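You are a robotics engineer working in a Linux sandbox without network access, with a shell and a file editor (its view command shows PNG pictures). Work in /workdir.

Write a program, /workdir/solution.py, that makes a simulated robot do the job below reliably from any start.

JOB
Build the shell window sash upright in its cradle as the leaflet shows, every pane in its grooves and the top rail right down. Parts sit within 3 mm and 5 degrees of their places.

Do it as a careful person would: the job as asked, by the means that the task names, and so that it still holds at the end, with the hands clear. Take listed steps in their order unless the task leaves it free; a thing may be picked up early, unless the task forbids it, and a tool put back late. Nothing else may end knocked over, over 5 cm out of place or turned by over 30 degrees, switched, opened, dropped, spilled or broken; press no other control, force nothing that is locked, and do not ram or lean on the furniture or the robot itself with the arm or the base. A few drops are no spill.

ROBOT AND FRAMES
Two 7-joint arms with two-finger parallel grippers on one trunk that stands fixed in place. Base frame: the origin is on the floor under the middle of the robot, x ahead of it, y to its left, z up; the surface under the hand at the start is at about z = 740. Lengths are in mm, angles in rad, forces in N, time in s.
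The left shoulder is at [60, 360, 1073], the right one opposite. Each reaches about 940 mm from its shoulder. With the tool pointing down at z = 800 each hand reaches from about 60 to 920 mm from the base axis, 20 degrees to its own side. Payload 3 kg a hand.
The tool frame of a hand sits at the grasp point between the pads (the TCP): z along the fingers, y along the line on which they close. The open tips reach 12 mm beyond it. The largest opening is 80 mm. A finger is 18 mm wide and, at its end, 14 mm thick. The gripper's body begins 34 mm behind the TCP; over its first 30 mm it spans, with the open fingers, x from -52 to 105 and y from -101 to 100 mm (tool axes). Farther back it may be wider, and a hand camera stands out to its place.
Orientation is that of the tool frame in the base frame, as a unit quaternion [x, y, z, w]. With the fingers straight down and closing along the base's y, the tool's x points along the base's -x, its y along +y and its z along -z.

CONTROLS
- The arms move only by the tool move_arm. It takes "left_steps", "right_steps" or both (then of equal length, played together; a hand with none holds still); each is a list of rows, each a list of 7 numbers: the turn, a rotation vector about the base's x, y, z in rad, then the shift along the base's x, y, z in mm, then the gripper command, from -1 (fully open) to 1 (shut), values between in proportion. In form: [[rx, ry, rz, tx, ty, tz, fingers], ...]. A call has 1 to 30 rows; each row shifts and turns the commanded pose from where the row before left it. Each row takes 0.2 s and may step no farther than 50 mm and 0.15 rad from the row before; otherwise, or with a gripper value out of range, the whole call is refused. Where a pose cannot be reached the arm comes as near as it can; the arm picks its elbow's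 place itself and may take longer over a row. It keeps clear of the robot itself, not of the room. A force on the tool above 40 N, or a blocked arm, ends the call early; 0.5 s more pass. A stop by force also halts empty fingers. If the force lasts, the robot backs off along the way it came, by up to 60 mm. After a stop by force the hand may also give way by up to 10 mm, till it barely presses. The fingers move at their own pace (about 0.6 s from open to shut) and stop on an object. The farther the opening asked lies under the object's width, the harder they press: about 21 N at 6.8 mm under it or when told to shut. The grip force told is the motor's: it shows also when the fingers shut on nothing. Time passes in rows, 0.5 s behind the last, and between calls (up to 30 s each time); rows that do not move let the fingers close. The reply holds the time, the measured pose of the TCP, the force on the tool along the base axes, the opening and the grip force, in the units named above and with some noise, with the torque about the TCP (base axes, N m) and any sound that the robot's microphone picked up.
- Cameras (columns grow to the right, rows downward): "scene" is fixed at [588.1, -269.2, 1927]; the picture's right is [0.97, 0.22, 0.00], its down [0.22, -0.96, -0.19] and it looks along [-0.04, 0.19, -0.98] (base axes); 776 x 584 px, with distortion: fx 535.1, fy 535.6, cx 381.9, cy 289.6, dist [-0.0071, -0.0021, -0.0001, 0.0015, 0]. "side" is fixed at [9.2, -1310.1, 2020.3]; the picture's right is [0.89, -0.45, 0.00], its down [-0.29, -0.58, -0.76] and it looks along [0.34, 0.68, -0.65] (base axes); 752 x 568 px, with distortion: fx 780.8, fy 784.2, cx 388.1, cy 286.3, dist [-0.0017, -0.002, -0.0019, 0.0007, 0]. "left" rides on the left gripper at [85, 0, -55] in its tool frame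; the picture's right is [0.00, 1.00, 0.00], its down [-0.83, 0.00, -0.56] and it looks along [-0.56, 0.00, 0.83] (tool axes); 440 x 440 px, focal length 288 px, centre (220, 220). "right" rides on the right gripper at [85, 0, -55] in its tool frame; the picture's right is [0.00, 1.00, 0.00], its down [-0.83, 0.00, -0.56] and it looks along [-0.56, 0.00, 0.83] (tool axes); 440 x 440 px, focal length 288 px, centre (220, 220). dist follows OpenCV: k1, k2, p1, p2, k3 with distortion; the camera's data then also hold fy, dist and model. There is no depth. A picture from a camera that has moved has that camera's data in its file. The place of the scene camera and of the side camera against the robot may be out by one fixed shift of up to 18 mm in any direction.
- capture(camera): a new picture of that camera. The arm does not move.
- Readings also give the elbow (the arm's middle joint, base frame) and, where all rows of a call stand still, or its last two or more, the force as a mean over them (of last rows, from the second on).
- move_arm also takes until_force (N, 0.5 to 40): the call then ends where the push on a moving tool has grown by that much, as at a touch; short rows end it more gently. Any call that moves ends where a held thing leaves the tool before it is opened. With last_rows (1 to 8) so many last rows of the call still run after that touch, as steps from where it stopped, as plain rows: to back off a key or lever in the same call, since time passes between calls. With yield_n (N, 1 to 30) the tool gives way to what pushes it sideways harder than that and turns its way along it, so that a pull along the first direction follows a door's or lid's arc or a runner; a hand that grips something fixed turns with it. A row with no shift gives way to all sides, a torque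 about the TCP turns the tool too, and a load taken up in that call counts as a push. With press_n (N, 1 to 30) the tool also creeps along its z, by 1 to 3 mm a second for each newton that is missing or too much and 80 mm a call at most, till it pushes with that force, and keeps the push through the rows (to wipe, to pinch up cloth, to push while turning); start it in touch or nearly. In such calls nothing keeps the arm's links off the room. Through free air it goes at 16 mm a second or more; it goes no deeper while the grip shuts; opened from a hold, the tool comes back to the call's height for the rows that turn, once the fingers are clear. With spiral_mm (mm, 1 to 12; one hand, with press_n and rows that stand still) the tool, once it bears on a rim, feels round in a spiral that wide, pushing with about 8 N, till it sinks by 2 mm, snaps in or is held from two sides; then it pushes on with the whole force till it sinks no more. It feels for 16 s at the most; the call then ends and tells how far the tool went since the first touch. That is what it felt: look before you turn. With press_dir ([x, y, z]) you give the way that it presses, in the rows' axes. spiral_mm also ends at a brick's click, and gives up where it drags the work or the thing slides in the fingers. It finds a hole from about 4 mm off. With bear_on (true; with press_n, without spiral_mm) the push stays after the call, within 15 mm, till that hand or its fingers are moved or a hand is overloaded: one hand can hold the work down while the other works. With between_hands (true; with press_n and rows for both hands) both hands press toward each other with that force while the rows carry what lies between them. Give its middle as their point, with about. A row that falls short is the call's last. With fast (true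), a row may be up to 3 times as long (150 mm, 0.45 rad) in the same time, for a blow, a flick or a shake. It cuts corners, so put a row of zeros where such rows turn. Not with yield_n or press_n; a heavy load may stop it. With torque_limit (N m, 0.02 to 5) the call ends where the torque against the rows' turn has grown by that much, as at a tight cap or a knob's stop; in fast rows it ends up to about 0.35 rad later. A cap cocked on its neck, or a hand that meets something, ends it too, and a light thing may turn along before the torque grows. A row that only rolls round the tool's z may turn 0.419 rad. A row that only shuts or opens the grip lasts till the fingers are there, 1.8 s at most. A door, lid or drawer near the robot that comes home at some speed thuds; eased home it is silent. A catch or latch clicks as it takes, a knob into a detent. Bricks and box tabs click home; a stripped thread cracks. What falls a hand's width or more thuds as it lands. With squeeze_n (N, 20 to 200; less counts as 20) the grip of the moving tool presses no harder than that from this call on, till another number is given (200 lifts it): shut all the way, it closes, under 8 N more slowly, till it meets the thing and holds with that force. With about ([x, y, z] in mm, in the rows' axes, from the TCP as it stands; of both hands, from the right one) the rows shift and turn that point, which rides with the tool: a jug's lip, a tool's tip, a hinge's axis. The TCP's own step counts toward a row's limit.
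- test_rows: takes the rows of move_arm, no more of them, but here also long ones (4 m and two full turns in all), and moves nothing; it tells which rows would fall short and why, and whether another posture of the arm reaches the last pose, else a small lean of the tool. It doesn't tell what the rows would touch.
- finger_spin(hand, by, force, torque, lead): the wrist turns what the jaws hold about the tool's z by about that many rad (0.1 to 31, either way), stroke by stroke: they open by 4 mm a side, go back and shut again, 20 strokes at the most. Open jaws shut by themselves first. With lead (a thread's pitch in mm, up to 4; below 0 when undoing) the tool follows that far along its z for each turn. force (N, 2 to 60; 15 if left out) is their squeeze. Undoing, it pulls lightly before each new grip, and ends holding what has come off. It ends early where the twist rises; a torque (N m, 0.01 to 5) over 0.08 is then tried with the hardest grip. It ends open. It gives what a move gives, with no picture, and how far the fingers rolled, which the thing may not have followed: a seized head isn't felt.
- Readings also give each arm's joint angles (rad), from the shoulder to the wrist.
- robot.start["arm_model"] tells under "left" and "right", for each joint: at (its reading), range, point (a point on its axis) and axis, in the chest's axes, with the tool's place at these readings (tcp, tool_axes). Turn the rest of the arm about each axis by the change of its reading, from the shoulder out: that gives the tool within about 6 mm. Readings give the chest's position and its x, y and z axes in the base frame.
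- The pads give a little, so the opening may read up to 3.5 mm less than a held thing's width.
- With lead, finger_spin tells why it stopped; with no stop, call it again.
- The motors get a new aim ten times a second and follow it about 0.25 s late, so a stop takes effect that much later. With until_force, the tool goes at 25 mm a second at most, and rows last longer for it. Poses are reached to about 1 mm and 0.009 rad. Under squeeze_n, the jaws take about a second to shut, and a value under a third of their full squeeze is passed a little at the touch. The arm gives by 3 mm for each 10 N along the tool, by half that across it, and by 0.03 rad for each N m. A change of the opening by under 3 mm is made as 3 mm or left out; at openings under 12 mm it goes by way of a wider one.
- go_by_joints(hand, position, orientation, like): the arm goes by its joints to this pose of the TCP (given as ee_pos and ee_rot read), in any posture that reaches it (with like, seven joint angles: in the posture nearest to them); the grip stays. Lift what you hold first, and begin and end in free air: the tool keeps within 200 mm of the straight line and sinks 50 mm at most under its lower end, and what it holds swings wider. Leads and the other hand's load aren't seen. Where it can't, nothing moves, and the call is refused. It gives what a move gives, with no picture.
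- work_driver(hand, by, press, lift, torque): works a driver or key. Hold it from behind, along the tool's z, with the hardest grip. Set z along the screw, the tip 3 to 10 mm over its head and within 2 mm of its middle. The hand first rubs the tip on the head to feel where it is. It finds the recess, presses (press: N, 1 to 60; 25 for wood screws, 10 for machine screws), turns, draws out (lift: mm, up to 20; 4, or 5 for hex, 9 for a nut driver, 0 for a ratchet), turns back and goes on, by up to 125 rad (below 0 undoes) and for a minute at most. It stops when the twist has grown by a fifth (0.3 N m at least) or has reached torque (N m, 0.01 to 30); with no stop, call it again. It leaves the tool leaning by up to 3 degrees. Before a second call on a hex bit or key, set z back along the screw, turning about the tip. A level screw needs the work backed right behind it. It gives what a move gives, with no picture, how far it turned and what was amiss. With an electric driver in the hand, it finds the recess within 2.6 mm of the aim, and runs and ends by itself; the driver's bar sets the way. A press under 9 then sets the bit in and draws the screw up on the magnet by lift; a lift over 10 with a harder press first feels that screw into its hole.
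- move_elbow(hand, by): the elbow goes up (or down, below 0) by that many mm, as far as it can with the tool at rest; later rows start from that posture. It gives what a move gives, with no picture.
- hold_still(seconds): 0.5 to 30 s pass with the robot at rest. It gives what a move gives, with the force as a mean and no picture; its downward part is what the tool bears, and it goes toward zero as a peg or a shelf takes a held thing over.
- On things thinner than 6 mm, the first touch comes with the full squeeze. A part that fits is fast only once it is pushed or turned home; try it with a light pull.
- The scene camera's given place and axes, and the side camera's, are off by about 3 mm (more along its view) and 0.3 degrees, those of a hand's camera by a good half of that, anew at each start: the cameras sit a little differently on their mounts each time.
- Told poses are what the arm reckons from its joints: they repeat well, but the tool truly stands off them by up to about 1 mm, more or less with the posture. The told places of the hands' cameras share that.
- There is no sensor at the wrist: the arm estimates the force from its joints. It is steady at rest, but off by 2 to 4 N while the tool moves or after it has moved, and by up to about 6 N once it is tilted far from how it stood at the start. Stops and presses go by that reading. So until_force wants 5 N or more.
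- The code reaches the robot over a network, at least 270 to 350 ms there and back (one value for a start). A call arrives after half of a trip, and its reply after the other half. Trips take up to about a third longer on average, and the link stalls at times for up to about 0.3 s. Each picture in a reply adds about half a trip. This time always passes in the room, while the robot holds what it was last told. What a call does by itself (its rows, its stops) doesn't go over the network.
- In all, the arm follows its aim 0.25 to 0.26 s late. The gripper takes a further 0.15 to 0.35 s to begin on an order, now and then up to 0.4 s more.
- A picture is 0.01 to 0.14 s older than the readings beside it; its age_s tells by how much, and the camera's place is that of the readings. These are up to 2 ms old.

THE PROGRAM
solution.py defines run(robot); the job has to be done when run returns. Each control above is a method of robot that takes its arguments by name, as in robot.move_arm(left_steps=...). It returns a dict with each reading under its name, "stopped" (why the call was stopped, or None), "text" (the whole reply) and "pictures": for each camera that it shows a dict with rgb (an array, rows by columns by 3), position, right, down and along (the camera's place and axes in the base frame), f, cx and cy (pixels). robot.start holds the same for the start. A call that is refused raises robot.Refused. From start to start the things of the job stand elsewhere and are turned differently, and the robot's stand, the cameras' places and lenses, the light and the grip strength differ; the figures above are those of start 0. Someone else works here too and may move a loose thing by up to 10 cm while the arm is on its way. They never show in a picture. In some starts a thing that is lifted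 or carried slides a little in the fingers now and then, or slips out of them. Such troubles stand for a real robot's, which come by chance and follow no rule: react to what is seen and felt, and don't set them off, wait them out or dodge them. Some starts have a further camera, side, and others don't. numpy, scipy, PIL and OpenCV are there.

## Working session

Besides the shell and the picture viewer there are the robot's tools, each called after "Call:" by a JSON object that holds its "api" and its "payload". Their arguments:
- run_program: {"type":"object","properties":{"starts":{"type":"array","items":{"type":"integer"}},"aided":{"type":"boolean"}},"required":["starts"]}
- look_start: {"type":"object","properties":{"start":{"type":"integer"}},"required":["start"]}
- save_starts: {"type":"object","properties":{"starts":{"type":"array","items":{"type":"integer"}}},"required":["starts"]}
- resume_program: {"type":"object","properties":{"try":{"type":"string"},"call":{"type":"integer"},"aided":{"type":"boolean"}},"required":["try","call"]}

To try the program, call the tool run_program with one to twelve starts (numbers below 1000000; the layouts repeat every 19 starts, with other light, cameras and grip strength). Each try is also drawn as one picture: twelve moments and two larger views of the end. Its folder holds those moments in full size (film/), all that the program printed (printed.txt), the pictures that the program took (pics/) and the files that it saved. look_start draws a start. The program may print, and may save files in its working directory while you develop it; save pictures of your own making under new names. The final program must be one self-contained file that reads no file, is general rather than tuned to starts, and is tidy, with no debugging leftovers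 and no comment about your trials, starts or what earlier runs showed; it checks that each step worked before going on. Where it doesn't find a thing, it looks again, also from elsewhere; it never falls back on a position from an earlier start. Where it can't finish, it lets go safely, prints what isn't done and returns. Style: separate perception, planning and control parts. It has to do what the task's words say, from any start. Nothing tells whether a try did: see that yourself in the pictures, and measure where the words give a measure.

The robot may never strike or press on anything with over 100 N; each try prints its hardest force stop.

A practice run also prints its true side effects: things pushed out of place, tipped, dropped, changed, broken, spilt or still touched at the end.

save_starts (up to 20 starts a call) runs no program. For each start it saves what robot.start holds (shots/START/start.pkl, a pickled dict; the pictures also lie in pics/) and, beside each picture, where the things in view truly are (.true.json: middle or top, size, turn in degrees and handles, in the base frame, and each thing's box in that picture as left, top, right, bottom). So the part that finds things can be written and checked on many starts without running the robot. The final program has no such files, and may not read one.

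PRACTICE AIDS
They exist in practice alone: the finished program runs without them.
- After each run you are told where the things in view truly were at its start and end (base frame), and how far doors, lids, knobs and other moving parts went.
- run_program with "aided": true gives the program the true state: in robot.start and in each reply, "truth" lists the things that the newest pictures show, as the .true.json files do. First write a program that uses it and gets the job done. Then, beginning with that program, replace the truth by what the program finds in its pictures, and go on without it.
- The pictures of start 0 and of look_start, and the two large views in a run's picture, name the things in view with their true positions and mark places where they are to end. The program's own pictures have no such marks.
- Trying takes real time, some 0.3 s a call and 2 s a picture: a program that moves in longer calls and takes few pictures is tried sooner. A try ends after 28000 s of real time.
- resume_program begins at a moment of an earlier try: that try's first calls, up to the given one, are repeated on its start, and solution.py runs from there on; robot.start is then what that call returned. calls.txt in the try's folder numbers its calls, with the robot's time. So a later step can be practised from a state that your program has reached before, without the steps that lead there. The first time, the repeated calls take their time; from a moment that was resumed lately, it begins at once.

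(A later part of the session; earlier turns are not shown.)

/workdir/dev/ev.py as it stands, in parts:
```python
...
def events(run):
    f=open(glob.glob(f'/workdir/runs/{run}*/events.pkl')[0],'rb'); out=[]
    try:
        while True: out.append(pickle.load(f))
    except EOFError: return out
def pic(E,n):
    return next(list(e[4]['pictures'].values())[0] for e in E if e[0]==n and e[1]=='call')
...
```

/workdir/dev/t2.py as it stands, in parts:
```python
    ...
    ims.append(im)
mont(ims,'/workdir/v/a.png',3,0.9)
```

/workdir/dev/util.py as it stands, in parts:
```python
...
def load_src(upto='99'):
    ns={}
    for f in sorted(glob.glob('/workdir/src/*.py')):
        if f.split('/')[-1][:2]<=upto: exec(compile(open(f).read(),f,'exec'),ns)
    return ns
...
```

```bash
cd /workdir && cat src/31_plan.py
```

```text
# =============================================================================
# Planning: the job, and ways to take a part and to put it somewhere
# =============================================================================

LOOK_RISE = 75.0
FLIPS = [np.diag([x, y, x * y, 1.0]) for x in SIGNS for y in SIGNS]


class Place:
    """A part's place in the cradle's frame, the level at which it enters, and how far it may slide down unheld."""

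    def __init__(self, name, kind, pose, mouth, slide):
        self.name, self.kind, self.pose, self.slide = name, kind, pose, slide
        outline = apply(pose, SHAPES[kind].corners)
        self.entry = mouth - outline[:, 2].min()
        self.rise = self.entry + 14.0 + 0.05 * np.ptp(outline[:, 0])
        self.flips = [flip for flip in FLIPS if kind != "stile" or flip[2, 2] > 0]

    def path(self, lift, attempt):
        """The part's poses on its way in, in the cradle's frame; each attempt aims a little differently."""
        along, across = ((0, 0), (0, 0), (1.2, 0), (-1.2, 0), (0, 1.5), (0, -1.5), (2.4, 0), (-2.4, 0))[attempt % 8]
        stations = [(0, self.rise - 4, 0), (0, lift or -1.5, 0)]
        if self.kind == "bar":
            # A bar has no lead-in: one end dips past its shoulder and nudges that upright, then the other follows.
            side, level = SIGNS[attempt % 2], SHOULDER + SHAPES["bar"].high[2]
            stations = [(-side, self.rise - 4, 5 * side), (-side, level, 5 * side), (side, level, 5 * side),
                        (side, level - 5, 2 * side), (0, level - 9, 0), (0, lift, 0)]
        centre = self.pose[:3, 3] + (along, across, 0)
        return [moved_to(turn(y=deg(dip)) @ self.pose, *(centre + (x, 0, z))) for x, z, dip in stations]


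def leaflet_steps():
    cheeks, rail_top = 35.0, 43.0
    middle = rail_top + SHOULDER
    tips = middle + UPRIGHT_HALF
    openings = list(enumerate((114.0, 38.0, -38.0, -114.0), 1))

    def standing(x):
        """An upright's pose, with a groove toward the middle."""
        return shift(x, 0, middle) @ turn(y=-np.pi / 2 if x > 0 else np.pi / 2)

    return [
        [Place("bottom rail", "rail", shift(z=rail_top - RAIL_HALF[2]), cheeks, 8.0)],
        [Place(f"stile {k}", "stile", standing(x), rail_top, 12.0) for k, x in ((1, 157.0), (2, -157.0))],
        [Place(f"mullion {k}", "mullion", standing(x), rail_top, 14.0) for k, x in ((1, 76.0), (2, 0.0), (3, -76.0))],
        [Place(f"lower pane {k}", "pane", shift(x, 0, middle - 36.7), tips, 80.0) for k, x in openings],
        [Place(f"short bar {k}", "bar", shift(x, 0, middle), tips, 62.0) for k, x in openings],
        [Place(f"upper pane {k}", "pane", shift(x, 0, middle + 36.7), tips, 24.0) for k, x in openings],
        [Place("top rail", "rail", shift(z=middle + SHOULDER + RAIL_HALF[2]), tips, 12.0)],
    ]


class World:
    """The fixtures, the loose parts, and the parts built in by their places."""

    def __init__(self, fixtures, loose=(), built=()):
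        self.fixtures, self.loose, self.built = fixtures, list(loose), dict(built)
        self.cradle = fixtures["cradle"]
        self.wall = fixtures["leaflet"].centre[0] + 205
        self.lane = self.cradle.centre[0] - 150

    def things(self, but=()):
        return [thing for thing in [*self.fixtures.values(), *self.loose, *self.built.values()] if thing not in but]

    def goal(self, place):
        return self.cradle.pose @ place.pose

    def on_bench(self, part):
        """Whether a part lies well within the part of the table that is this job's."""
        low = apply(part.pose, part.shape.corners).min(0) - self.cradle.centre
        return low[0] > -280 and low[1] > -560

    def move_sash(self, pose):
        self.cradle.pose = pose
        for place, part in self.built.items():
            part.pose = self.goal(place)

    def later(self, places, loose):
        """The world once these places are filled as well, with these parts still loose."""
        return World(self.fixtures, loose, {**self.built, **{place: Thing(place.kind, self.goal(place)) for place in places}})

    def changed(self, part, *others):
        """The world without this loose part, and with the others."""
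        return World(self.fixtures, [thing for thing in self.loose if thing is not part] + list(others), self.built)

    def room(self, but=()):
        return Room(self.things(but), self.wall)


def grips(part, aside):
    """(cost, tool pose) of the grips on a part: those for building it in, or any for setting it aside."""
    top = part.top - TABLE
    tilts = [(abs(tilt) / 5, tilt) for tilt in (0, 10, -10, 20, -20, 30, -30, 40, -40)]
    if part.kind == "pane":
        options = [(cost, 0, top - 6, tilt, 0) for cost, tilt in tilts[:7]]
    elif part.kind == "rail":
        options = [(cost + abs(x) / 8 + extra, x, top - depth, tilt, 0) for cost, tilt in tilts[:7]
                   for x in (0, 20, -20, 38, -38) for extra, depth in ((0, 11), (4, -3))]
    elif part.kind == "bar":
        options = [(cost + 4 * across, 0, 0, tilt, across) for cost, tilt in tilts for across in (0, 1)] if aside else [(0, 0, 0, 0, 0)]
    elif aside:
        options = [(cost + abs(x) / 20, x, top - 10, tilt, 0) for cost, tilt in tilts for x in (0, 30, -30, 55, -55)]
    else:
        options = [(abs(tilt - 45) / 3 + abs(x - 59) / 4, x, 0, tilt, 0) for tilt in (33, 39, 45, 48) for x in (55, 59, 63)]
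    for (cost, x, height, tilt, across), end in itertools.product(options, (0, np.pi)):
        tool = turn(z=end + across * np.pi / 2) @ tool_pose((x, 0, 0), 0, deg(tilt))
        lowest = apply(tool, hand_shape(40).corners)[:, 2].min()
        yield cost, spot_of(part.pose) @ raised(tool, max(height, 2.2 - lowest))


def touches(point):
    """(cost, tool pose) of the ways to set the shut fingertips down on a point."""
    leans = [(0, 0)] + [(s * a, 0) for a in (15, 30, 42) for s in SIGNS] + [(0, s * a) for a in (13, 25) for s in SIGNS]
    leans += [(s * 25, t * 15) for s in SIGNS for t in SIGNS]
    for (tilt, roll), yaw in itertools.product(leans, range(0, 360, 15)):
        tool = tool_pose((0, 0, 0), deg(yaw), deg(tilt)) @ turn(x=deg(roll))
        tips = apply(tool, fingers_shape(0).corners)
        lowest = tips[tips[:, 2] < tips[:, 2].min() + 0.5].mean(0)
        yield (abs(tilt) + 1.5 * abs(roll)) / 10, shift(*(point - lowest)) @ tool


class Way:
    """How a hand takes a part, and where it lets go of it."""

    def __init__(self, part, side, take):
        self.part, self.side, self.take = part, side, take
        self.in_hand = inverse(take) @ part.pose
        self.width = np.ptp(apply(self.in_hand, part.shape.corners)[:, 1])
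        self.opening = self.place = self.goal = self.put = None
        self.cost = self.lift = 0.0
        self.drags = False


class Planner:
    """Chooses hands, grips and free spots."""

    def __init__(self, arms):
        self.arms = arms
        self.failed = []

    def doubt(self, way):
        """The cost of a way for being like those that went wrong."""
        misses = [difference(way.take, other.take) for other in self.failed if other.side == way.side]
        return 5.0 * sum(norm(miss[:3]) < 15 and norm(miss[3:]) < 0.15 for miss in misses)

    def strain(self, side, poses, room):
        """The cost of bringing an arm to these poses: infinite where it can't get there."""
        arm, cost = self.arms[side], 0.0
        for pose in poses:
            joints = arm.posture(pose)
            if joints is None or room.arm_gap(arm.balls(joints)) < 12:
                return np.inf
            cost = max(cost, 12 * (0.3 - arm.slack(joints)) + max(0.0, 1.2 - joints[3]))
        return cost

    @staticmethod
    def crowding(gap):
        return np.inf if gap < 3 else 1.5 * max(0.0, 7 - gap)

    def taking(self, way, room):
        """The cost of taking the part this way; sets the opening."""
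        cost = self.strain(way.side, [way.take, raised(way.take, LOOK_RISE)], room)
        if cost == np.inf:
            return cost
        options = []
        for extra, spare in ((0, 26), (2, 14)):
            opening = round(min(way.width + spare, 80))
            gap = min(room.gap(hand_shape(opening), raised(way.take, by)) for by in (0, 15, 35, 55, LOOK_RISE))
            options.append((extra + self.crowding(gap), opening))
        extra, way.opening = min(options)
        return cost + extra

    @staticmethod
    def least_lift(way, tool, slide, room):
        """How far above this tool pose the hand has to let go, to stay clear; None if that is more than the slide."""
        hand = hand_shape(round(min(way.width + 12, 80)))
        return next((by for by in np.arange(max(0.0, slide - 34), slide + 1, 2) if room.gap(hand, raised(tool, by)) >= 3), None)

    def putting(self, way, goals, rise, slide, room):
        """The cost of bringing the part to the best of the goals; sets where the hand lets go."""
        best, hand = np.inf, hand_shape(round(min(way.width + 12, 80)))
        for goal in goals:
            tool = goal @ inverse(way.in_hand)
            if tool[2, 2] > -0.5 or self.arms[way.side].posture(raised(tool, rise)) is None:
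                continue
            lift = self.least_lift(way, tool, slide, room)
            if lift is None:
                continue
            put = raised(tool, lift)
            cost = self.strain(way.side, [put, raised(tool, rise), raised(put, 70)], room) + lift / 4
            cost += self.crowding(min(room.gap(hand, raised(put, by)) for by in (8 if lift else 0, 15, 30, 50)))
            cost += 0.5 * abs(wrap(yaw_of(put) - yaw_of(way.take)))
            if cost < best:
                best, way.goal, way.put, way.lift = cost, goal, put, lift
        return best

    def laying(self, way, pose, room):
        """The cost of laying the part down at the pose, either way round."""
        return self.putting(way, [pose, spot_of(pose) @ HALF_TURN @ inverse(spot_of(pose)) @ pose], 45.0, 0.0, room)

    def best_way(self, world, parts, aside, putting):
        """The cheapest way to take one of the parts and put it as putting(way, room) says; None if there is none."""
        room, best = world.room(), None
        rooms = {part: world.room([part]) for part in parts}
        options = sorted(((cost, part, take) for part in parts for cost, take in grips(part, aside)), key=lambda one: one[0])
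        for (cost, part, take), side in itertools.product(options, SIDES):
            if best and cost >= best.cost - best.lift / 4 - 1.5:
                break
            way = Way(part, side, take)
            way.cost = cost + self.doubt(way) + self.taking(way, room)
            if way.cost < (best.cost if best else np.inf):
                way.cost += putting(way, rooms[part])
                best = way if way.cost < (best.cost if best else np.inf) else best
        return best

    def into(self, world, parts, place):
        """A way to build one of the parts in at the place."""
        goals = [world.goal(place) @ flip for flip in place.flips]
        way = self.best_way(world, parts, False, lambda one, room: self.putting(one, goals, place.rise, place.slide - 2, room))
        if way:
            way.place = place
        return way

    def off_table(self, world, part):
        """A way to take the part at all."""
        return self.best_way(world, [part], True, lambda way, room: 0.0)

    @staticmethod
    def free_spots(world, part):
        """Poses on the bare table, in front of the sash and to its right, at which the part could lie."""
        x, y = world.cradle.centre[:2]
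        wish = {"rail": (x - 175, y), "bar": (x - 140, y)}.get(part.kind, (min(x - 40, 560), y - 400))
        resting = inverse(spot_of(part.pose)) @ part.pose
        room, spots = world.room([part]), []
        for dx, dy, angle in itertools.product(range(-245, 150, 35), range(-490, 300, 35), (90, 0, 45, 135)):
            pose = shift(x + dx, y + dy, TABLE) @ turn(z=deg(angle)) @ resting
            if world.on_bench(Thing(part.kind, pose)):
                spots.append((norm(pose[:2, 3] - wish) + 25 * (angle != 90), len(spots), pose))
        return (pose for _, _, pose in sorted(spots) if room.gap(part.shape, pose, table=False) > 32)

    def aside(self, world, part, suits):
        """A way to lay the part on a free spot that suits(part as it would lie there)."""
        if self.off_table(world, part) is None:
            return None
        for pose in itertools.islice(self.free_spots(world, part), 60):
            if suits(Thing(part.kind, pose)):
                way = self.best_way(world, [part], True, lambda one, room: self.laying(one, pose, room))
                if way:
                    return way
        return None

    def drag(self, world, part):
        """A way to slide the part, under the shut fingertips, to where it can be taken."""
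        room, hand, half = world.room([part]), hand_shape(0), part.shape.high[0]
        offsets = (0, -0.3 * half, 0.3 * half, -0.6 * half, 0.6 * half) if half > 50 else (0, -14, 14)
        options = [(cost + 3 * abs(x) / half, tool) for x in offsets
                   for cost, tool in touches(apply(spot_of(part.pose), (x, 0, part.top - TABLE)))]
        starts = (
            (side, tool) for (_, tool), side in itertools.product(sorted(options, key=lambda one: one[0]), SIDES)
            if all(room.gap(hand, raised(tool, by)) >= 5 for by in (0, 30, LOOK_RISE))
            and self.strain(side, [raised(tool, -4), raised(tool, LOOK_RISE)], room) < 3)
        starts = list(itertools.islice(starts, 6))
        least = min(room.gap(part.shape, part.pose, table=False) - 1, 6.0)
        for length, angle in itertools.product((40, 70, 100, 135), deg([180, 200, 160, 225, 135, 250, 110, 270, 90])):
            steps = [shift(by * np.cos(angle), by * np.sin(angle)) for by in np.linspace(0, length, length // 12 + 1)[1:]]
            moved = Thing(part.kind, steps[-1] @ part.pose)
            if starts and world.on_bench(moved) and all(room.gap(part.shape, s @ part.pose, table=False) > least for s in steps):
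                after = self.off_table(world.changed(part, moved), moved)
                for side, tool in starts if after and after.cost < 9 else ():
                    poses = [step @ tool for step in steps] + [raised(steps[-1] @ tool, LOOK_RISE)]
                    if all(room.gap(hand, pose) >= 5 for pose in poses) and self.strain(side, poses, room) < 4:
                        way = Way(part, side, tool)
                        way.drags, way.opening, way.goal, way.put = True, 30, moved.pose, poses[-2]
                        return way
        return None

    def handy(self, world, part, place):
        """A way to lay the part where it can be taken easily for the place."""
        def suits(moved):
            way = self.into(world.changed(part, moved), [moved], place)
            return way is not None and self.taking(way, world.changed(part, moved).room()) < 2.5
        return self.aside(world, part, suits)

    def freeing(self, world, part):
        """A move toward getting at a part that can't be taken: it is dragged out, or a neighbour makes way."""
        way = self.drag(world, part)
        others = [other for other in world.loose if other is not part and other.kind != "pane"]
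        for other in sorted(others, key=lambda one: norm(one.centre - part.centre))[:4]:
            if way is None and (self.off_table(world.changed(other), part) or self.drag(world.changed(other), part)):
                way = self.aside(world, other, lambda moved: norm(moved.centre - part.centre) > 220)
        return way

    def next_way(self, world, places):
        """The next move of a step: a part into a place, else a part to a handy spot, else one that frees a part."""
        parts = sorted((part for part in world.loose if part.kind == places[0].kind), key=lambda part: part.centre[0])
        ways = itertools.chain(
            (self.into(world, parts, place) for place in places),
            (self.handy(world, part, places[0]) for part in parts if part.kind != "pane"),
            (self.freeing(world, part) for part in parts if part.kind != "pane" and not self.off_table(world, part)))
        return next(filter(None, ways), None)

    def clearing(self, world, steps):
        """A move, if one is needed, that gets a part away from where the sash would shut it in."""
        for index, places in reversed(list(enumerate(steps))):
            kinds = {step[0].kind for step in steps[index:]}
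            standing = [place for step in steps[:index] for place in step] + places[:-1]
            for part in world.loose:
                if part.kind == places[0].kind != "pane":
                    others = [thing for thing in world.loose if thing.kind in kinds - {part.kind}]
                    later = self.off_table(world.later(standing, others + [part]), part)
                    if later is None or later.cost > 9:
                        def suits(moved):
                            way = self.off_table(world.later(standing, others + [moved]), moved)
                            return way is not None and way.cost < 1.5
                        way = self.aside(world, part, suits)
                        if way is None and later is None and not self.off_table(world, part):
                            way = self.freeing(world, part)
                        if way:
                            return way
        return None

    def pressing(self, world, part, point):
        """The side and the tool pose with which shut fingertips bear on a point of a built part, and how deep they may go."""
        room = world.room([part])
        for side, end in itertools.product(SIDES if point[1] > 0 else SIDES[::-1], SIGNS):
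            tool = tool_pose(point + (5, 0, 12), heading(world.cradle.pose) + np.pi * (end < 0))
            depth = next((by for by in np.arange(0, 100, 2) if room.gap(hand_shape(0), raised(tool, -by - 2)) < 2), 100)
            if self.strain(side, [raised(tool, 40), raised(tool, -depth)], room) < np.inf:
                return side, tool, depth
        return None


def viewpoint(target, distance, yaw, slope):
    """The tool pose whose camera looks at the target, along the yaw and by the slope off the vertical."""
    camera = tool_pose((0, 0, 0), yaw, np.arctan2(0.5607, 0.828) - slope) @ CAMERA_IN_TOOL
    camera[:3, 3] = target - distance * camera[:3, 2]
    return camera @ inverse(CAMERA_IN_TOOL)
```

```bash
cd /workdir && cat src/40_hand.py src/41_eyes.py
```

```text
# =============================================================================
# Control: the hands
# =============================================================================

class Setback(Exception):
    """A move or a check did not work out."""


class Hand:
    """Moves one hand, and knows what it holds."""

    def __init__(self, robot, side, readings):
        self.robot, self.side, self.readings = robot, side, readings
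        self.arm = Arm(robot.start, side)
        self.mount = camera_mount(robot.start["pictures"][side], self.width)
        self.aim, self.opening = self.pose, 80.0
        self.part = self.in_hand = None
        self.rest = tool_pose((260, 520 * OUTWARD[side], 1080))

    @property
    def pose(self):
        pose = shift(*self.readings[self.side + "_ee_pos"])
        pose[:3, :3] = Rotation.from_quat(self.readings[self.side + "_ee_rot"]).as_matrix()
        return pose

    @property
    def joints(self):
        return np.array(self.readings[self.side + "_joint angles"])

    @property
    def width(self):
        return self.readings[self.side + "_grip_width"]

    @property
    def parked(self):
        return norm((self.pose - self.rest)[:3, 3]) < 10

    @property
    def drift(self):
        """How far the arm has strayed from its elbow-up posture."""
        joints = self.arm.posture(self.pose)
        return 0.0 if joints is None else np.abs(joints - self.joints).max()

    def bodies(self):
        """The hand and its load as (shape, pose in the tool frame)."""
        hand = [(hand_shape(round(max(self.width, self.opening))), np.eye(4))]
        return hand + ([(self.part.shape, self.in_hand)] if self.part else [])

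    def look(self):
        picture = self.robot.capture(camera=self.side)["pictures"][self.side]
        return View(picture, self.mount, self.width)

    def row_to(self, pose):
        """The row that brings the aim to the pose, in the figures that the robot takes."""
        spin, step = rotvec(pose @ inverse(self.aim)).round(4), (pose - self.aim)[:3, 3].round(1)
        self.aim = moved_to(turn(*spin) @ self.aim, *(self.aim[:3, 3] + step))
        return spin.tolist() + step.tolist() + [1 - self.opening / 40]

    def follow(self, poses, **options):
        """Runs through the poses.  Returns why it ended early, or None."""
        for first in range(0, len(poses), 30):
            rows = [self.row_to(pose) for pose in poses[first:first + 30]]
            try:
                reply = self.robot.move_arm(**{self.side + "_steps": rows}, **options)
            except self.robot.Refused as refusal:
                self.aim = self.pose
                raise Setback(f"a move was refused: {refusal}") from None
            self.readings.update(reply)
            trouble = reply["stopped"] or ("out of reach" if "out of reach" in reply["text"] else None)
            trust = 1.0 if trouble else 0.0 if options else 0.25
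            self.aim = self.aim @ twist(trust * difference(self.aim, self.pose))
            if self.part and self.width < (0.3 if self.part.kind == "pane" else 8.0):
                kind, self.part = self.part.kind, None
                raise Setback(f"the {kind} slipped out of the {self.side} hand")
            if trouble:
                return trouble
        return None

    def move(self, poses):
        trouble = self.follow(poses)
        if trouble:
            raise Setback(f"the {self.side} arm was stopped: {trouble}")

    def go(self, pose, step=20.0):
        self.move(line(self.aim, pose, step))

    def feel(self, poses, force):
        """Goes slowly through the poses, but stops at a touch.  Returns how far short of the last it is."""
        self.follow([pose for a, b in chain([self.aim] + poses) for pose in line(a, b, 5.0, 0.03)], until_force=force)
        return norm((self.pose - poses[-1])[:3, 3])

    def set_fingers(self, opening):
        self.opening = opening
        self.follow([self.aim])

    def straighten(self):
        """Brings the elbow back up."""
        pose = self.pose
        try:
            self.readings.update(self.robot.go_by_joints(
                hand=self.side, position=pose[:3, 3].tolist(), like=self.arm.posture(pose).tolist(),
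                orientation=Rotation.from_matrix(pose[:3, :3]).as_quat().tolist()))
        except self.robot.Refused:
            self.readings.update(self.robot.move_elbow(hand=self.side, by=300))
        self.aim = self.pose


class Hands:
    """Takes the two hands about, clear of the things and of each other."""

    def __init__(self, robot):
        readings = dict(robot.start)
        self.both = {side: Hand(robot, side, readings) for side in SIDES}
        self.world = None

    def __getitem__(self, side):
        return self.both[side]

    def __iter__(self):
        return iter(self.both.values())

    def other(self, hand):
        return self.both[other_side(hand.side)]

    def room(self, hand, things=True):
        other = self.other(hand)
        return Room(self.world.things() if self.world and things else [], self.world.wall if self.world else 1000.0,
                    other.pose, other.arm.balls(other.joints))

    def route(self, hand, pose):
        lane = self.world.lane if self.world else 450.0
        return find_route(hand.arm, hand.joints, hand.aim, pose, self.room(hand), hand.bodies(), lane)

    def travel(self, hand, pose):
        """Goes to the pose; if no route is clear, the other hand makes way, and then this one starts from its rest."""
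        poses = self.route(hand, pose)
        for one in (self.other(hand), hand):
            if poses is None and self.park(one):
                poses = self.route(hand, pose)
        if poses is None:
            raise Setback(f"no clear route for the {hand.side} hand")
        hand.move(poses)

    def park(self, hand):
        """Brings a hand to its rest.  Tells whether there was a route."""
        poses = [] if hand.parked else self.route(hand, hand.rest)
        if poses is None:
            return False
        hand.move(poses)
        if hand.drift > 0.35:
            hand.straighten()
        return True

    def make_room(self, hand, poses):
        """Parks the other hand if it is near where this one is to work."""
        room = self.room(hand, things=False)
        postures = [joints for joints in map(hand.arm.posture, poses) if joints is not None]
        gaps = [room.gap(hand_shape(80), pose, table=False) for pose in poses]
        if min(gaps + [room.arm_gap(hand.arm.balls(joints)) - 20 for joints in postures]) < 30:
            self.park(self.other(hand))

    def look(self, hand):
        view, other = hand.look(), self.other(hand)
        view.screens.append((hand_shape(round(other.width)), other.pose))
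        return view

    def look_at(self, hand, target, stances):
        """A picture of the target from the first (distance, yaw, slope) that the hand can get to, or None."""
        room, tries = self.room(hand), 0
        hand.opening = 80.0
        for distance, yaw, slope in stances:
            pose = viewpoint(np.array(target, float), distance, deg(yaw), deg(slope))
            joints = hand.arm.posture(pose)
            if joints is not None and room.gap(hand_shape(80), pose) > 30 and room.arm_gap(hand.arm.balls(joints)) > 30:
                poses, tries = self.route(hand, pose), tries + 1
                if poses:
                    hand.move(poses)
                    return self.look(hand)
                if tries == 3:
                    self.park(hand)
                if tries == 8:
                    break
        return None


# =============================================================================
# Control: looking
# =============================================================================

STOCK = ["rail"] * 2 + ["stile"] * 2 + ["mullion"] * 3 + ["bar"] * 4
OVERVIEW = {"right": [(480, -60), (790, -60), (790, -460), (480, -460)], "left": [(480, 330), (790, 330)]}
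FROM_ABOVE = [(450, 0, 10), (450, 0, 20), (450, 0, 30)]
ASLANT = [(distance, yaw, slope) for distance in (430, 500) for slope in (25, 35) for yaw in (40, -40, 20, -20)]
FROM_THE_FRONT = sorted(itertools.product((320, 350, 390, 440), (0, 8, 15, 22, 30, 42, 55), (70, 63, 77, 55)),
                        key=lambda stance: (stance[0] - 320) / 60 + stance[1] / 12 + abs(stance[2] - 70) / 14)


class Lookout:
    """Takes the pictures that keep the belief about the world true."""

    def __init__(self, hands):
        self.hands = hands

    @property
    def world(self):
        return self.hands.world

    def overview(self, stances):
        views = []
        for side, targets in OVERVIEW.items():
            hand = self.hands[side]
            self.hands.park(self.hands.other(hand))
            views += [self.hands.look_at(hand, (x, y, TABLE), stances) for x, y in targets]
        return [view for view in views if view]

    def survey(self):
        """Finds the fixtures and the parts."""
        views = []
        for stances in (FROM_ABOVE, ASLANT):
            views += self.overview(stances)
            fixtures = find_fixtures(views)
            if len(fixtures) == 3:
                fixtures["margin"] = Thing("margin", fixtures["cradle"].pose)
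                panes = [Thing("pane", fixtures["rack"].pose @ slot) for slot in RACK_SLOTS]
                self.hands.world = World(fixtures, panes)
                self.take_stock(views)
                if not self.missing():
                    return
        if self.world is None:
            raise Setback("the cradle, the rack or the leaflet was not found")

    def missing(self):
        """The kinds of the wooden parts whose whereabouts are unknown."""
        kinds = list(STOCK)
        for part in self.world.things() + [hand.part for hand in self.hands if hand.part]:
            if part.kind in kinds:
                kinds.remove(part.kind)
        return kinds

    def take_stock(self, views):
        """Strikes off the wooden parts that are not where they were, and looks for all that are missing."""
        world = self.world
        for part in [part for part in world.loose if part.kind != "pane"]:
            fit = look_closer(part, views, world.things())
            if fit.good(0.6, 30):
                part.pose = fit.pose
            elif fit.count >= 30:
                world.loose.remove(part)
        world.loose += find_wood(views, self.missing(), world.things())

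    def search(self, point):
        """Looks round a point, and then everywhere, till no wooden part is missing."""
        hand = self.hands["left" if point[1] > 0 else "right"]
        self.hands.park(self.hands.other(hand))
        views = [self.hands.look_at(hand, (*point[:2], TABLE), [(400, 0, 10)] + FROM_ABOVE + ASLANT)]
        views = [view for view in views if view]
        self.take_stock(views)
        for stances in (FROM_ABOVE, ASLANT):
            if self.missing():
                views += self.overview(stances)
                self.take_stock(views)

    def align(self, view):
        """Sets a view right against what stands of the sash.  Tells whether that worked."""
        world = self.world
        members = [(part.shape, place.pose) for place, part in world.built.items() if part.kind != "pane"]
        screens = [part for part in world.built.values() if part.kind == "pane"] + [world.cradle] * bool(members)
        screens = screens_of(screens) + [(hand.part.shape, hand.pose @ hand.in_hand) for hand in self.hands if hand.part]
        return align_view(view, Shape.joined(members or [(world.cradle.shape, np.eye(4))]), world.cradle.pose, screens)

    def watch(self, hand, place, skip=0):
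        """A picture of a place from the front."""
        target = self.world.goal(place)[:3, 3] + (0, 0, 0.5 * place.rise - 30 * (place.kind in ("stile", "mullion")))
        stances = [(distance, -OUTWARD[hand.side] * yaw, slope) for distance, yaw, slope in FROM_THE_FRONT if yaw >= skip]
        view = self.hands.look_at(hand, target, stances)
        if view:
            self.align(view)
        return view

    def locate_held(self, hand, place, attempt):
        """Where the held part is against the sash, as a pose in the tool frame."""
        outside = self.watch(self.hands.other(hand), place, 22 * (attempt % 3 == 2))
        own = self.hands.look(hand)
        aligned = self.align(own)
        views = [outside] if outside else []
        if hand.part.kind != "pane" and (aligned or not views):
            views.append(own)
        if not views:
            return hand.in_hand
        fit = fit_held(hand.part, own.tool @ hand.in_hand, own.tool, views, screens_of(self.world.things()))
        if not fit.good(0.55, 20):
            return None
        hand.in_hand = inverse(own.tool) @ fit.pose
        return inverse(hand.pose) @ fit.pose

    def height(self, hand, place):
        """How far a built part stands above its place; None if the hand's camera can't find it there."""
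        part = self.world.built[place]
        for skip in (None, 22):
            view = self.hands.look(hand) if skip is None else self.watch(hand, place, skip)
            if view and (skip or self.align(view)):
                height = height_above(part.shape, part.pose, place.entry + 4, view, screens_of(self.world.things(), part))
                if height is not None:
                    return height
        return None
```

```bash
cd /workdir && cat src/42_job.py dev/hook.py dev/resume.py dev/p1.py dev/ev.py dev/util.py mk.sh
```

```text
# =============================================================================
# Control: the job
# =============================================================================

class Builder:
    """Works through the leaflet's steps."""

    SEATED = 1.8

    def __init__(self, robot):
        self.hands = Hands(robot)
        self.lookout = Lookout(self.hands)
        self.planner = Planner({hand.side: hand.arm for hand in self.hands})
        self.steps = leaflet_steps()

    @property
    def world(self):
        return self.hands.world

    # ---- loose parts ----

    def approach(self, way):
        """Brings the hand over the part and looks again.  Returns the tool pose at which to take it."""
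        hand, part = self.hands[way.side], way.part
        if hand.drift > 0.6:
            self.hands.park(hand)
        self.hands.make_room(hand, [raised(way.take, LOOK_RISE), way.take])
        hand.opening = way.opening
        self.hands.travel(hand, raised(way.take, LOOK_RISE))
        fit = look_closer(part, [self.hands.look(hand)], self.world.things())
        if not fit.good(0.6):
            self.world.loose.remove(part)
            raise Setback(f"a {part.kind} was not where it had been")
        part.pose = fit.pose
        return part.pose @ inverse(way.in_hand)

    def take(self, way):
        hand, part = self.hands[way.side], way.part
        take = self.approach(way)
        hand.go(raised(take, 32))
        trouble = "the fingers met something on the way down"
        if hand.feel([take], 9) < 2.5:
            hand.set_fingers(0)
            trouble = None if hand.width > 0.35 and -3.6 < hand.width - way.width < 2 else "the fingers closed amiss"
        if trouble:
            hand.set_fingers(max(way.opening, min(hand.width + 10, 80)))
            hand.go(raised(take, LOOK_RISE))
            raise Setback(f"{trouble} at a {part.kind}")
        hand.part, hand.in_hand = part, way.in_hand
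        self.world.loose.remove(part)

    def release(self, hand):
        hand.part = None
        hand.set_fingers(min(hand.width + 12, 80))
        hand.go(raised(hand.aim, 70), 35.0)

    def lay_down(self, way):
        hand = self.hands[way.side]
        self.hands.make_room(hand, [raised(way.put, 45), way.put])
        self.hands.travel(hand, raised(way.put, 45))
        hand.feel([raised(way.put, -0.5)], 8)
        way.part.pose = way.goal
        self.world.loose.append(way.part)
        self.release(hand)

    def drag(self, way):
        hand = self.hands[way.side]
        touch = self.approach(way)
        hand.set_fingers(0)
        hand.go(raised(touch, 15))
        hand.feel([raised(touch, -6)], 7)
        pressed = moved_to(touch, z=hand.pose[2, 3] - 3)
        if abs(hand.pose[2, 3] - touch[2, 3]) < 5:
            hand.go(pressed)
            hand.follow(line(hand.aim, moved_to(way.put, z=pressed[2, 3]), 8.0))
            way.part.pose = shift(*(hand.pose - touch)[:2, 3]) @ way.part.pose
        hand.go(raised(hand.aim, LOOK_RISE))
        self.lookout.search(way.part.centre)

    # ---- building ----

    def build_in(self, way):
        hand, place, world = self.hands[way.side], way.place, self.world
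        flip = inverse(world.goal(place)) @ way.goal
        self.hands.make_room(hand, [raised(way.put, place.rise - way.lift), way.put])
        self.hands.travel(hand, raised(way.put, place.rise - way.lift))
        for attempt in range(8):
            in_hand = self.lookout.locate_held(hand, place, attempt)
            if in_hand is None:
                continue
            seat = world.goal(place) @ flip @ inverse(in_hand)
            lift = self.planner.least_lift(way, seat, place.slide, world.room())
            if lift is None:
                raise Setback(f"the {place.name} lies badly in the hand")
            hand.feel([world.cradle.pose @ pose @ flip @ inverse(in_hand) for pose in place.path(lift, attempt)], 12)
            if hand.pose[2, 3] - seat[2, 3] < place.slide + 1:
                way.part.pose = world.goal(place)
                world.built[place] = way.part
                self.release(hand)
                return self.seat(place, self.hands.other(hand))
            hand.go(moved_to(hand.aim, z=seat[2, 3] + place.rise), 10.0)
        raise Setback(f"the {place.name} did not go in")

    def seat(self, place, watcher):
        """Checks that a part is right down, and presses it if it is not."""
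        for attempt in range(4):
            height = self.lookout.height(watcher, place)
            if height is None:
                del self.world.built[place]
                raise Setback(f"the {place.name} is not in its place")
            if height < self.SEATED or attempt == 3:
                return
            watcher = self.hands.other(self.press(place, height))

    def press(self, place, height):
        """Presses a built part down with the shut fingertips.  Returns the hand that did it."""
        part = self.world.built[place]
        for x in (114.0, -114.0, 38.0) if place.kind == "rail" else (0.0,):
            point = moved_to(self.world.cradle.pose @ shift(x) @ place.pose, z=part.top + height)[:3, 3]
            side, tool, depth = self.planner.pressing(self.world, part, point)
            hand = self.hands[side]
            self.hands.make_room(hand, [raised(tool, 40), tool])
            hand.opening = 0.0
            self.hands.travel(hand, raised(tool, 25))
            hand.feel([raised(tool, -min(depth, height + 8))], 22)
            hand.go(raised(tool, 60))
        return hand

    # ---- the order of things ----

    def attempt(self, way):
        """Makes one move of the job; if it goes wrong, frees the hand and finds out how things lie."""
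        hand = self.hands[way.side]
        try:
            if way.drags:
                self.drag(way)
            else:
                self.take(way)
                (self.build_in if way.place else self.lay_down)(way)
        except Setback as setback:
            print(setback)
            self.planner.failed.append(way)
            point = (hand.pose if "slipped" in str(setback) else way.part.pose)[:3, 3]
            if hand.part:
                self.put_back(way)
            self.lookout.search(point)

    def put_back(self, way):
        """Lays a held part down where it came from, or else on a free spot."""
        world, way.in_hand = self.world, self.hands[way.side].in_hand
        for pose in itertools.chain([way.part.pose], itertools.islice(self.planner.free_spots(world, way.part), 60)):
            if self.planner.laying(way, pose, world.room()) < np.inf:
                return self.lay_down(way)
        raise Setback(f"there is no spot on which to put the {way.part.kind} down")

    def build(self):
        if self.world is None:
            self.lookout.survey()
        for index, places in enumerate(self.steps):
            for _ in range(4 * len(places) + 10):
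                empty = [place for place in places if place not in self.world.built]
                if not empty:
                    break
                way = self.planner.clearing(self.world, self.steps[index:]) if index in (1, 2) and empty == places else None
                way = way or self.planner.next_way(self.world, empty)
                if way is None:
                    raise Setback(f"no way to the {empty[0].name}")
                self.attempt(way)
            else:
                raise Setback(f"too many setbacks at the {places[0].name}")
        for hand in self.hands:
            self.hands.park(hand)


def run(robot):
    builder = Builder(robot)
    try:
        builder.build()
    except Setback as setback:
        print("Not done:", setback)


# ---- development logging ----
import pickle as _pk, time as _time, traceback as _tb, inspect as _insp, base64 as _b64, zlib as _zl
_plain_run = run
_LOG = open('log.txt', 'w'); _EV = open('events.pkl', 'wb'); _N = [0]; _T = [0.0]; _TRUTH = [None]; _W0 = _time.time(); _STATE = None; _STOP = None
np.set_printoptions(precision=1, suppress=True, linewidth=220)
def _log(*a):
    print(f'[{_N[0]} t{_T[0]:.0f}]', *a, file=_LOG, flush=True)
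def _ev(*a):
    _pk.dump((_N[0],) + a, _EV); _EV.flush()
class _Done(Exception): pass
class _Robot:
    def __init__(s, r):
        s.r = r; s.start = r.start; s.Refused = r.Refused
        if _STATE: s.start = {**_STATE['start'], **{k: v for k, v in r.start.items() if k != 'pictures'}}; _N[0] = _STATE['n']
        _ev('start', s.start)
    def __getattr__(s, name):
        def call(**k):
            _N[0] += 1
            try: r = getattr(s.r, name)(**k)
            except s.Refused as e: _log('REFUSED', name, e); raise
            _T[0] = r.get('time', _T[0]); _ev('call', name, k, r)
            if r.get('truth'): _TRUTH[0] = r['truth']
            extra = [l[:110] for l in r['text'].split('\n') if not l.startswith(('left_', 'right_', 'time', 'chest', 'left joints', 'right joints', 'taken', 'truth'))]
            if name != 'capture' and (r.get('stopped') or extra): _log(name, {a: b for a, b in k.items() if 'steps' not in a and a not in ('like', 'position', 'orientation')}, '|'.join(extra)[:300])
            return r
        return call
def _truth(kind, p):
    near = [x for x in (_TRUTH[0] or []) if kind in x['name'] and norm(np.array(x['centre']) - p) < 25]
    return f" truth-fit {np.array(near[0]['centre']) - p}" if near else ''
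_fit = fit_shape
def fit_shape(shape, guess, sigma, views, screens=(), search=True):
    f = _fit(shape, guess, sigma, views, screens, search)
    kind = next((k for k, v in SHAPES.items() if v is shape), 'sash'); who = _insp.stack(0)[1].function
    if len(views) <= 2 and who not in ('fit_lying', '<listcomp>'):
        d = difference(guess, f.pose)
        _log(' fit', who, kind, f'v{len(views)} {f.support:.2f}/{f.count}', (f.pose - guess)[:3, 3], np.degrees(guess[:3, :3] @ d[3:]), _truth(kind, f.pose[:3, 3]))
        _ev('fit', who, kind, guess, f.pose, [v.pose for v in views], f.support)
    return f
def _wrap(cls, name, before=None, after=None):
    g = getattr(cls, name)
    def f(self, *a, **k):
        if before: before(self, *a, **k)
        try: r = g(self, *a, **k)
        except Setback as e:
            if not getattr(e, 'seen', 0): e.seen = 1; _log('SETBACK', e)
            raise
        if after: after(self, r, *a, **k)
        return r
    setattr(cls, name, f)
def _state(s):
    w = s.world
    return dict(n=_N[0], fixtures={k: t.pose for k, t in w.fixtures.items()}, loose=[(t.kind, t.pose) for t in w.loose], built=[p.name for p in w.built],
                hands={h.side: (h.mount, h.aim, h.opening) for h in s.hands})
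def _way(s, w):
    what = w.place.name if w.place else f'{"drag" if w.drags else "aside"} {w.part.kind} to {w.goal[:3, 3]}'
    _log('==', what, w.side, 'from', w.part.centre, f'tilt {np.degrees(np.arccos(min(1, -w.take[2, 2]))):.0f} cost {w.cost:.1f} lift {w.lift} open {w.opening} cpu {_time.process_time():.0f} wall {_time.time() - _W0:.0f}')
    _ev('state', _state(s))
    if _STOP and _STOP in what: raise _Done
def _restore(s, r, robot):
    if _STATE:
        places = {p.name: p for step in s.steps for p in step}
        w = s.hands.world = World({k: Thing(k, p) for k, p in _STATE['fixtures'].items()}, [Thing(*x) for x in _STATE['loose']])
        for n in _STATE['built']: w.built[places[n]] = Thing(places[n].kind, w.goal(places[n]))
        for h in s.hands: h.mount, h.aim, h.opening = _STATE['hands'][h.side]
def _stock(s, r, *a):
    _log('stock', ' '.join(f'{t.kind}{t.centre.round()}' for t in s.world.things() if t.kind not in ('pane', 'margin') and t not in s.world.built.values()), 'missing', s.missing())
_wrap(Builder, '__init__', None, _restore)
_wrap(Builder, 'attempt', _way)
_wrap(Builder, 'press', lambda s, p, h: _log('PRESS', p.name, h))
_wrap(Lookout, 'take_stock', None, _stock)
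_wrap(Lookout, 'height', None, lambda s, r, h, p: _log(' height', p.name, r if r is None else round(r, 1)))
_wrap(Lookout, 'watch', None, lambda s, r, h, p, *a: _log(' watch', r and (r.eye, np.degrees(np.arctan2(r.pose[1, 2], r.pose[0, 2])).round())))
_wrap(Hand, 'feel', None, lambda s, r, p, f: _log(' feel', f, (s.pose - p[-1])[:3, 3], np.degrees(rotvec(s.pose @ inverse(p[-1]))), 'F', s.readings[s.side + '_ft_force']))
_wrap(Hand, 'set_fingers', None, lambda s, r, o: o or _log(' fingers', s.width, s.readings[s.side + '_grip_force']))
def run(robot):
    try: _plain_run(_Robot(robot))
    except _Done: pass
    except Exception: _log(_tb.format_exc()); print(_tb.format_exc()[-600:])
    _log('end wall', round(_time.time() - _W0))
"""resume.py RUN N [stop]: build solution.py to go on from the state logged at call N of RUN."""
from ev import *
import base64,zlib,os
E=events(sys.argv[1]); st=[e[2] for e in E if e[1]=='state' and e[0]==int(sys.argv[2])][0]
start=E[0][2]; st['start']={k:v for k,v in start.items() if k not in('truth',)}
st['start']['pictures']={k:{**v,'rgb':v['rgb'][:8,:8]} for k,v in start['pictures'].items() if k in('left','right')}
open('/tmp/extra.py','w').write(f"_STATE=_pk.loads(_zl.decompress(_b64.b64decode({base64.b64encode(zlib.compress(pickle.dumps(st)))!r})))\n"+(f"_STOP={sys.argv[3]!r}\n" if len(sys.argv)>3 else '')+(open(sys.argv[4]).read() if len(sys.argv)>4 else ''))
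os.system('/workdir/mk.sh /tmp/extra.py')
from sv import *
import time
S=load_src(); globals().update(S)
np.set_printoptions(precision=0,suppress=True,linewidth=200)
def load_world(s):
    fx,W=pickle.load(open(f'/workdir/dev/world_{s}.pkl','rb')); fx={k:Thing(k,spot_of(v)) for k,v in fx.items()}
    fx['margin']=Thing('margin',fx['cradle'].pose)
    loose=[Thing(k,shift(*c)@turn(z=deg(y))) for k,c,y in truth(s) if k in('rail','stile','mullion')]
    loose+=[Thing(k,raised(spot_of(p),7)) for k,p in W if k=='bar']
    if s==5: loose.append(Thing('bar',shift(900,-372,747)))
    loose+=[Thing('pane',fx['rack'].pose@r) for r in RACK_SLOTS]
    return World(fx,loose)
def desc(w):
    t=np.degrees(np.arccos(min(1,-w.take[2,2])))
    return f"{(w.place.name.replace(' ','')[0]+w.place.name[-1]) if w.place else ('DRAG' if w.drags else '>')+w.part.kind+str(w.goal[:2,3])}:{w.side[0]}{t:.0f}c{w.cost-w.lift/4:.0f}"+(f'^{w.lift:.0f}' if w.lift else '')
def dry(s,world=None,brief=False):
    st=pickle.load(open(f'/workdir/shots/{s}/start.pkl','rb')); arms={h:Arm(st,h) for h in SIDES}; P=Planner(arms); world=world or load_world(s); steps=leaflet_steps(); out=[]; t=time.time(); slow=0
    def do(w):
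        arm=arms[w.side]; park=tool_pose((260,520*OUTWARD[w.side],1080)); look=raised(w.take,LOOK_RISE)
        r1=find_route(arm,arm.posture(park),park,look,world.room(),[(hand_shape(w.opening),np.eye(4))],world.lane)
        hov=raised(w.put,(w.place.rise if w.place else 45)-w.lift)
        r2=w.drags or find_route(arm,arm.posture(w.take),w.take,hov,world.room([w.part]),[(hand_shape(round(w.width)),np.eye(4)),(w.part.shape,w.in_hand)],world.lane)
        w.part.pose=w.goal
        if w.place: world.loose.remove(w.part); world.built[w.place]=w.part
        up=raised(w.put,70)
        r3=find_route(arm,arm.posture(up),up,park,world.room(),[(hand_shape(round(min(80,w.width+12))),np.eye(4))],world.lane)
        bad=''.join(f'!R{k}' for k,r in enumerate((r1,r2,r3)) if r is None)
        if bad or not brief or not w.place: out.append(desc(w)+bad)
    for i,places in enumerate(steps):
        for k in range(16):
            todo=[p for p in places if p not in world.built]
            if not todo: break
            t0=time.time()
            w=P.clearing(world,steps[i:]) if i in(1,2) and todo==places else None
            w=w or P.next_way(world,todo); slow=max(slow,time.time()-t0)
            if not w: out.append('FAIL '+todo[0].name); world=world.later(todo,world.loose); break
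            do(w)
        else: out.append('LOOP')
    print(s,f'{time.time()-t:.0f}s/{slow:.0f}',' '.join(out),flush=True)
if __name__=='__main__':
  for s in map(int,sys.argv[2:]): dry(s,brief=sys.argv[1]=='b')
from util import *
def events(run):
    f=open(glob.glob(f'/workdir/runs/{run}*/events.pkl')[0],'rb'); out=[]
    try:
        while True: out.append(pickle.load(f))
    except EOFError: return out
def pic(E,n):
    return next(list(e[4]['pictures'].values())[0] for e in E if e[0]==n and e[1]=='call')
def crop(S,p,point,half=60,sc=4):
    v=S['View'](p); c=v.project(np.array(point,float)); 
    M=np.array([[sc,0,half*sc-c[0]*sc],[0,sc,half*sc-c[1]*sc]]); im=cv2.warpAffine(p['rgb'][:,:,::-1].copy(),M,(2*half*sc,2*half*sc),flags=cv2.INTER_CUBIC)
    return im[::-1,::-1].copy() if p['down'][2]>0 else im
import pickle,glob,numpy as np,cv2,sys,json
sys.path.insert(0,'/workdir/dev')
from mont import mont
def load_src(upto='99'):
    ns={}
    for f in sorted(glob.glob('/workdir/src/*.py')):
        if f.split('/')[-1][:2]<=upto: exec(compile(open(f).read(),f,'exec'),ns)
    return ns
def cap(run,n):
    r=pickle.load(open(glob.glob(f'/workdir/runs/{run}*/cap_{n:03d}*')[0],'rb')); return list(r['pictures'].values())[0]
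def overlay(S,view,items,sc=2,screens=()):
    im=cv2.resize(view.rgb[:,:,::-1].astype('u1'),None,fx=sc,fy=sc,interpolation=cv2.INTER_CUBIC)
    for shape,pose in items:
        p=S['Probes'](shape,pose,view,list(screens)+[i for i in items if i[1] is not pose],4)
        if not p.count: continue
        miss,w=S['match_edges']([p])
        for q,m,ww in zip(p.pixels,miss,w):
            c=(0,255,0) if ww>0 and abs(m)<0.9 else (0,0,255)
            cv2.circle(im,tuple(np.rint(((q+0.5)*sc-0.5)*16).astype(int)),12,c,-1,cv2.LINE_AA,4)
    return im
#!/bin/bash
cd /workdir; cat src/*.py > solution.py
if [ "$1" != final ]; then cat dev/hook.py >> solution.py; fi
if [ -n "$1" ] && [ "$1" != final ]; then cat "$1" >> solution.py; fi
python -m py_compile solution.py && wc -l solution.py
```

```bash
cd /workdir && ls runs/008_start4 | head -20; grep -v "align_view\|fit \|stops so far" runs/008_start4/log.txt | cut -c1-190 | awk '/^ *2[2-9][0-9] |^ *3[0-2][0-9] |^==|etback/' | head -130
```

```text
calls.txt
events.pkl
film
film.png
log.txt
pics
printed.txt
solution.py
```

```bash
cd /workdir && grep -v "align_view\|fit " runs/008_start4/log.txt | grep -v "stops so far" | cut -c1-170 | awk -F'[][ ]' '$2>=225 && $2<=325'
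```

```text
[225 t622]  watch (array([324.3,  72.3, 980.1]), np.float64(8.0))
[227 t628]  feel 12 [-0.1 -0.2 -0.3] [-0.2 -0.  -0.1] F [-0.4, -2.9, 0.1]
[230 t631]  height short bar 1 -0.5
[230 t631] == short bar 2 left from [492.3 -35.5 747. ] tilt 0 cost 14.7 lift 54.0 open 46 cpu 33 wall 640
[236 t650]  feel 9 [ 0.   0.2 -0.1] [-0.1 -0.1  0.2] F [-0.8, -0.9, 0.3]
[237 t652]  fingers 19.4 28.2
[240 t665]  watch (array([321.7,  39.9, 979.8]), np.float64(0.0))
[242 t672]  feel 12 [-0.1 -0.1 -0.2] [ 0.1 -0.2 -0.2] F [-1.3, -1.9, 0.0]
[245 t674]  height short bar 2 -0.1
[245 t674] == short bar 3 left from [798.3 257.1 747.1] tilt 0 cost 13.8 lift 54.0 open 46 cpu 34 wall 683
[249 t683]  feel 9 [-0.2 -0.2  0.9] [-0.1  0.  -0.1] F [0.0, -0.8, -0.8]
[250 t686]  fingers 19.4 27.9
[254 t702]  watch (array([321.3, -34.7, 979.4]), np.float64(-0.0))
[256 t708]  feel 12 [0.1 0.5 0.3] [ 0.1 -0.3 -0.1] F [-1.3, 0.0, -0.7]
[259 t711]  height short bar 3 21.1
[259 t711] PRESS short bar 3 21.138227972412665
[262 t725]  feel 22 [1.2 1.1 8. ] [ 1.1 -0.4 -0. ] F [-0.9, 0.6, 17.1]
[266 t732]  watch (array([ 357.6,   75.7, 1018.3]), np.float64(-22.0))
[266 t732]  height short bar 3 -0.1
[266 t732] == aside bar to [493.4   0.3 747.1] right from [ 890.3 -272.8  747.1] tilt 20 cost 11.9 lift 0.0 open 80 cpu 38 wall 735
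[272 t751]  feel 9 [-0.3  0.2 -0.2] [-0.   0.2  0.1] F [2.4, -1.5, 1.9]
[273 t753]  fingers 64.6 27.7
[276 t768]  feel 8 [-0.2  0.6  0.2] [-0.1 -0.  -0. ] F [0.8, -0.5, 3.2]
[278 t771] == short bar 4 right from [493.4   0.3 747.1] tilt 0 cost 13.5 lift 54.0 open 46 cpu 38 wall 761
[284 t789]  feel 9 [ 0.1  0.5 -0. ] [ 0.2 -0.1 -0.1] F [-0.1, 1.2, 2.2]
[285 t791]  fingers 19.4 27.8
[288 t802]  watch (array([ 323.3, -112.6,  979.9]), np.float64(0.0))
[290 t809]  feel 12 [ 0.6 -0.2  0.4] [-0.1  0.   0.1] F [-0.6, 1.0, 1.6]
[293 t812]  height short bar 4 25.7
[293 t812] PRESS short bar 4 25.70557962422231
[298 t834]  feel 22 [0.3 0.  3.4] [-0.2  0.2  0. ] F [0.3, -0.3, 7.1]
[301 t841] SETBACK the left arm was stopped: out of reach
[304 t850] stock leaflet[878.  12. 740.] cradle[633.   0. 740.] rack[620. 308. 740.] rail[389.  -0. 754.] missing []
[304 t850] == upper pane 1 left from [644.5 354.2 779. ] tilt 0 cost 0.0 lift 0.0 open 26 cpu 42 wall 823
[308 t858]  feel 9 [-0.3  0.5 -0.5] [ 0.   0.  -0.1] F [-1.1, -2.6, -0.8]
[309 t859]  fingers 1.4 27.9
[314 t881]  watch (array([ 306.4,   70.7, 1059. ]), np.float64(8.0))
[316 t888]  feel 12 [0.1 0.2 0.7] [-0.  -0.2 -0.1] F [-0.5, -1.4, 1.4]
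[319 t891]  height upper pane 1 20.0
[319 t891] PRESS upper pane 1 20.010774622416307
[322 t903]  feel 22 [ 1.5 -0.1  6.2] [-0.1 -0.2  0.3] F [0.2, -1.4, 11.3]
```

```bash
cd /workdir/dev && grep "height\|PRESS" ../runs/008_start4/log.txt | grep -v "fit " | cut -c1-60 | tr '\n' ';' ; cat mont.py; cat > h1.py <<'E'
from ev import *
S=load_src(); E=events('008')
ims=[]
for n in (230,259,266,293,319):
    p=pic(E,n); im=p['rgb'][:,:,::-1].copy()
    im=im[::-1,::-1].copy() if p['down'][2]>0 else im
    cv2.putText(im,str(n),(5,20),0,0.7,(0,0,255),2); ims.append(im)
ims.append(np.zeros_like(ims[0]))
cv2.imwrite('/workdir/v/a.png',np.vstack([np.hstack(ims[:3]),np.hstack(ims[3:])]))
E
python h1.py
```

```text
[28 t63]  height bottom rail 0.1;[64 t153]  height stile 1 0.9;[88 t229]  height stile 2 0.1;[106 t286]  height mullion 1 0.4;[123 t332]  height mullion 2 -0.2;[148 t404]  height mullion 3 0.2;[162 t441]  height lower pane 1 2.0;[162 t441] PRESS lower pane 1 2.0096939943286998;[166 t447]  height lower pane 1 2.1;[166 t447] PRESS lower pane 1 2.0849955361635466;[186 t511]  height lower pane 2 -0.4;[201 t550]  height lower pane 3 0.9;[216 t590]  height lower pane 4 1.0;[230 t631]  height short bar 1 -0.5;[245 t674]  height short bar 2 -0.1;[259 t711]  height short bar 3 21.1;[259 t711] PRESS short bar 3 21.138227972412665;[266 t732]  height short bar 3 -0.1;[293 t812]  height short bar 4 25.7;[293 t812] PRESS short bar 4 25.70557962422231;[319 t891]  height upper pane 1 20.0;[319 t891] PRESS upper pane 1 20.010774622416307;[326 t911]  height upper pane 1 0.2;[340 t946]  height upper pane 2 39.2;[340 t946] PRESS upper pane 2 39.24804779580495;[347 t965]  height upper pane 2 1.0;[361 t1001]  height upper pane 3 38.9;[361 t1001] PRESS upper pane 3 38.91917984870247;[368 t1024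]  height upper pane 3 0.3;[384 t1066]  height upper pane 4 12.1;[384 t1066] PRESS upper pane 4 12.058534595343303;[391 t1089]  height upper pane 4 -0.3;[407 t1131]  height top rail 0.2;import sys,cv2,numpy as np,pickle,glob
def load(f):
    if f.endswith('.pkl'):
        r=pickle.load(open(f,'rb')); p=list(r['pictures'].values())[0] if 'pictures' in r else r
        return p['rgb'][:,:,::-1].copy()
    return cv2.imread(f)
def mont(fs,out,cols=2,sc=2.0):
    ims=[]
    for f in fs:
        im=load(f) if isinstance(f,str) else f
        im=cv2.resize(im,None,fx=sc,fy=sc,interpolation=cv2.INTER_CUBIC)
        if isinstance(f,str): cv2.putText(im,f.split('/')[-1],(5,16),0,0.5,(0,255,255),1)
        ims.append(im)
    H=max(i.shape[0] for i in ims); W=max(i.shape[1] for i in ims)
    rows=(len(ims)+cols-1)//cols
    o=np.zeros((rows*H,cols*W,3),np.uint8)
    for k,i in enumerate(ims): o[k//cols*H:k//cols*H+i.shape[0],k%cols*W:k%cols*W+i.shape[1]]=i
    cv2.imwrite(out,o)
if __name__=='__main__':
    mont(sys.argv[4:],sys.argv[1],int(sys.argv[2]),float(sys.argv[3]))
```

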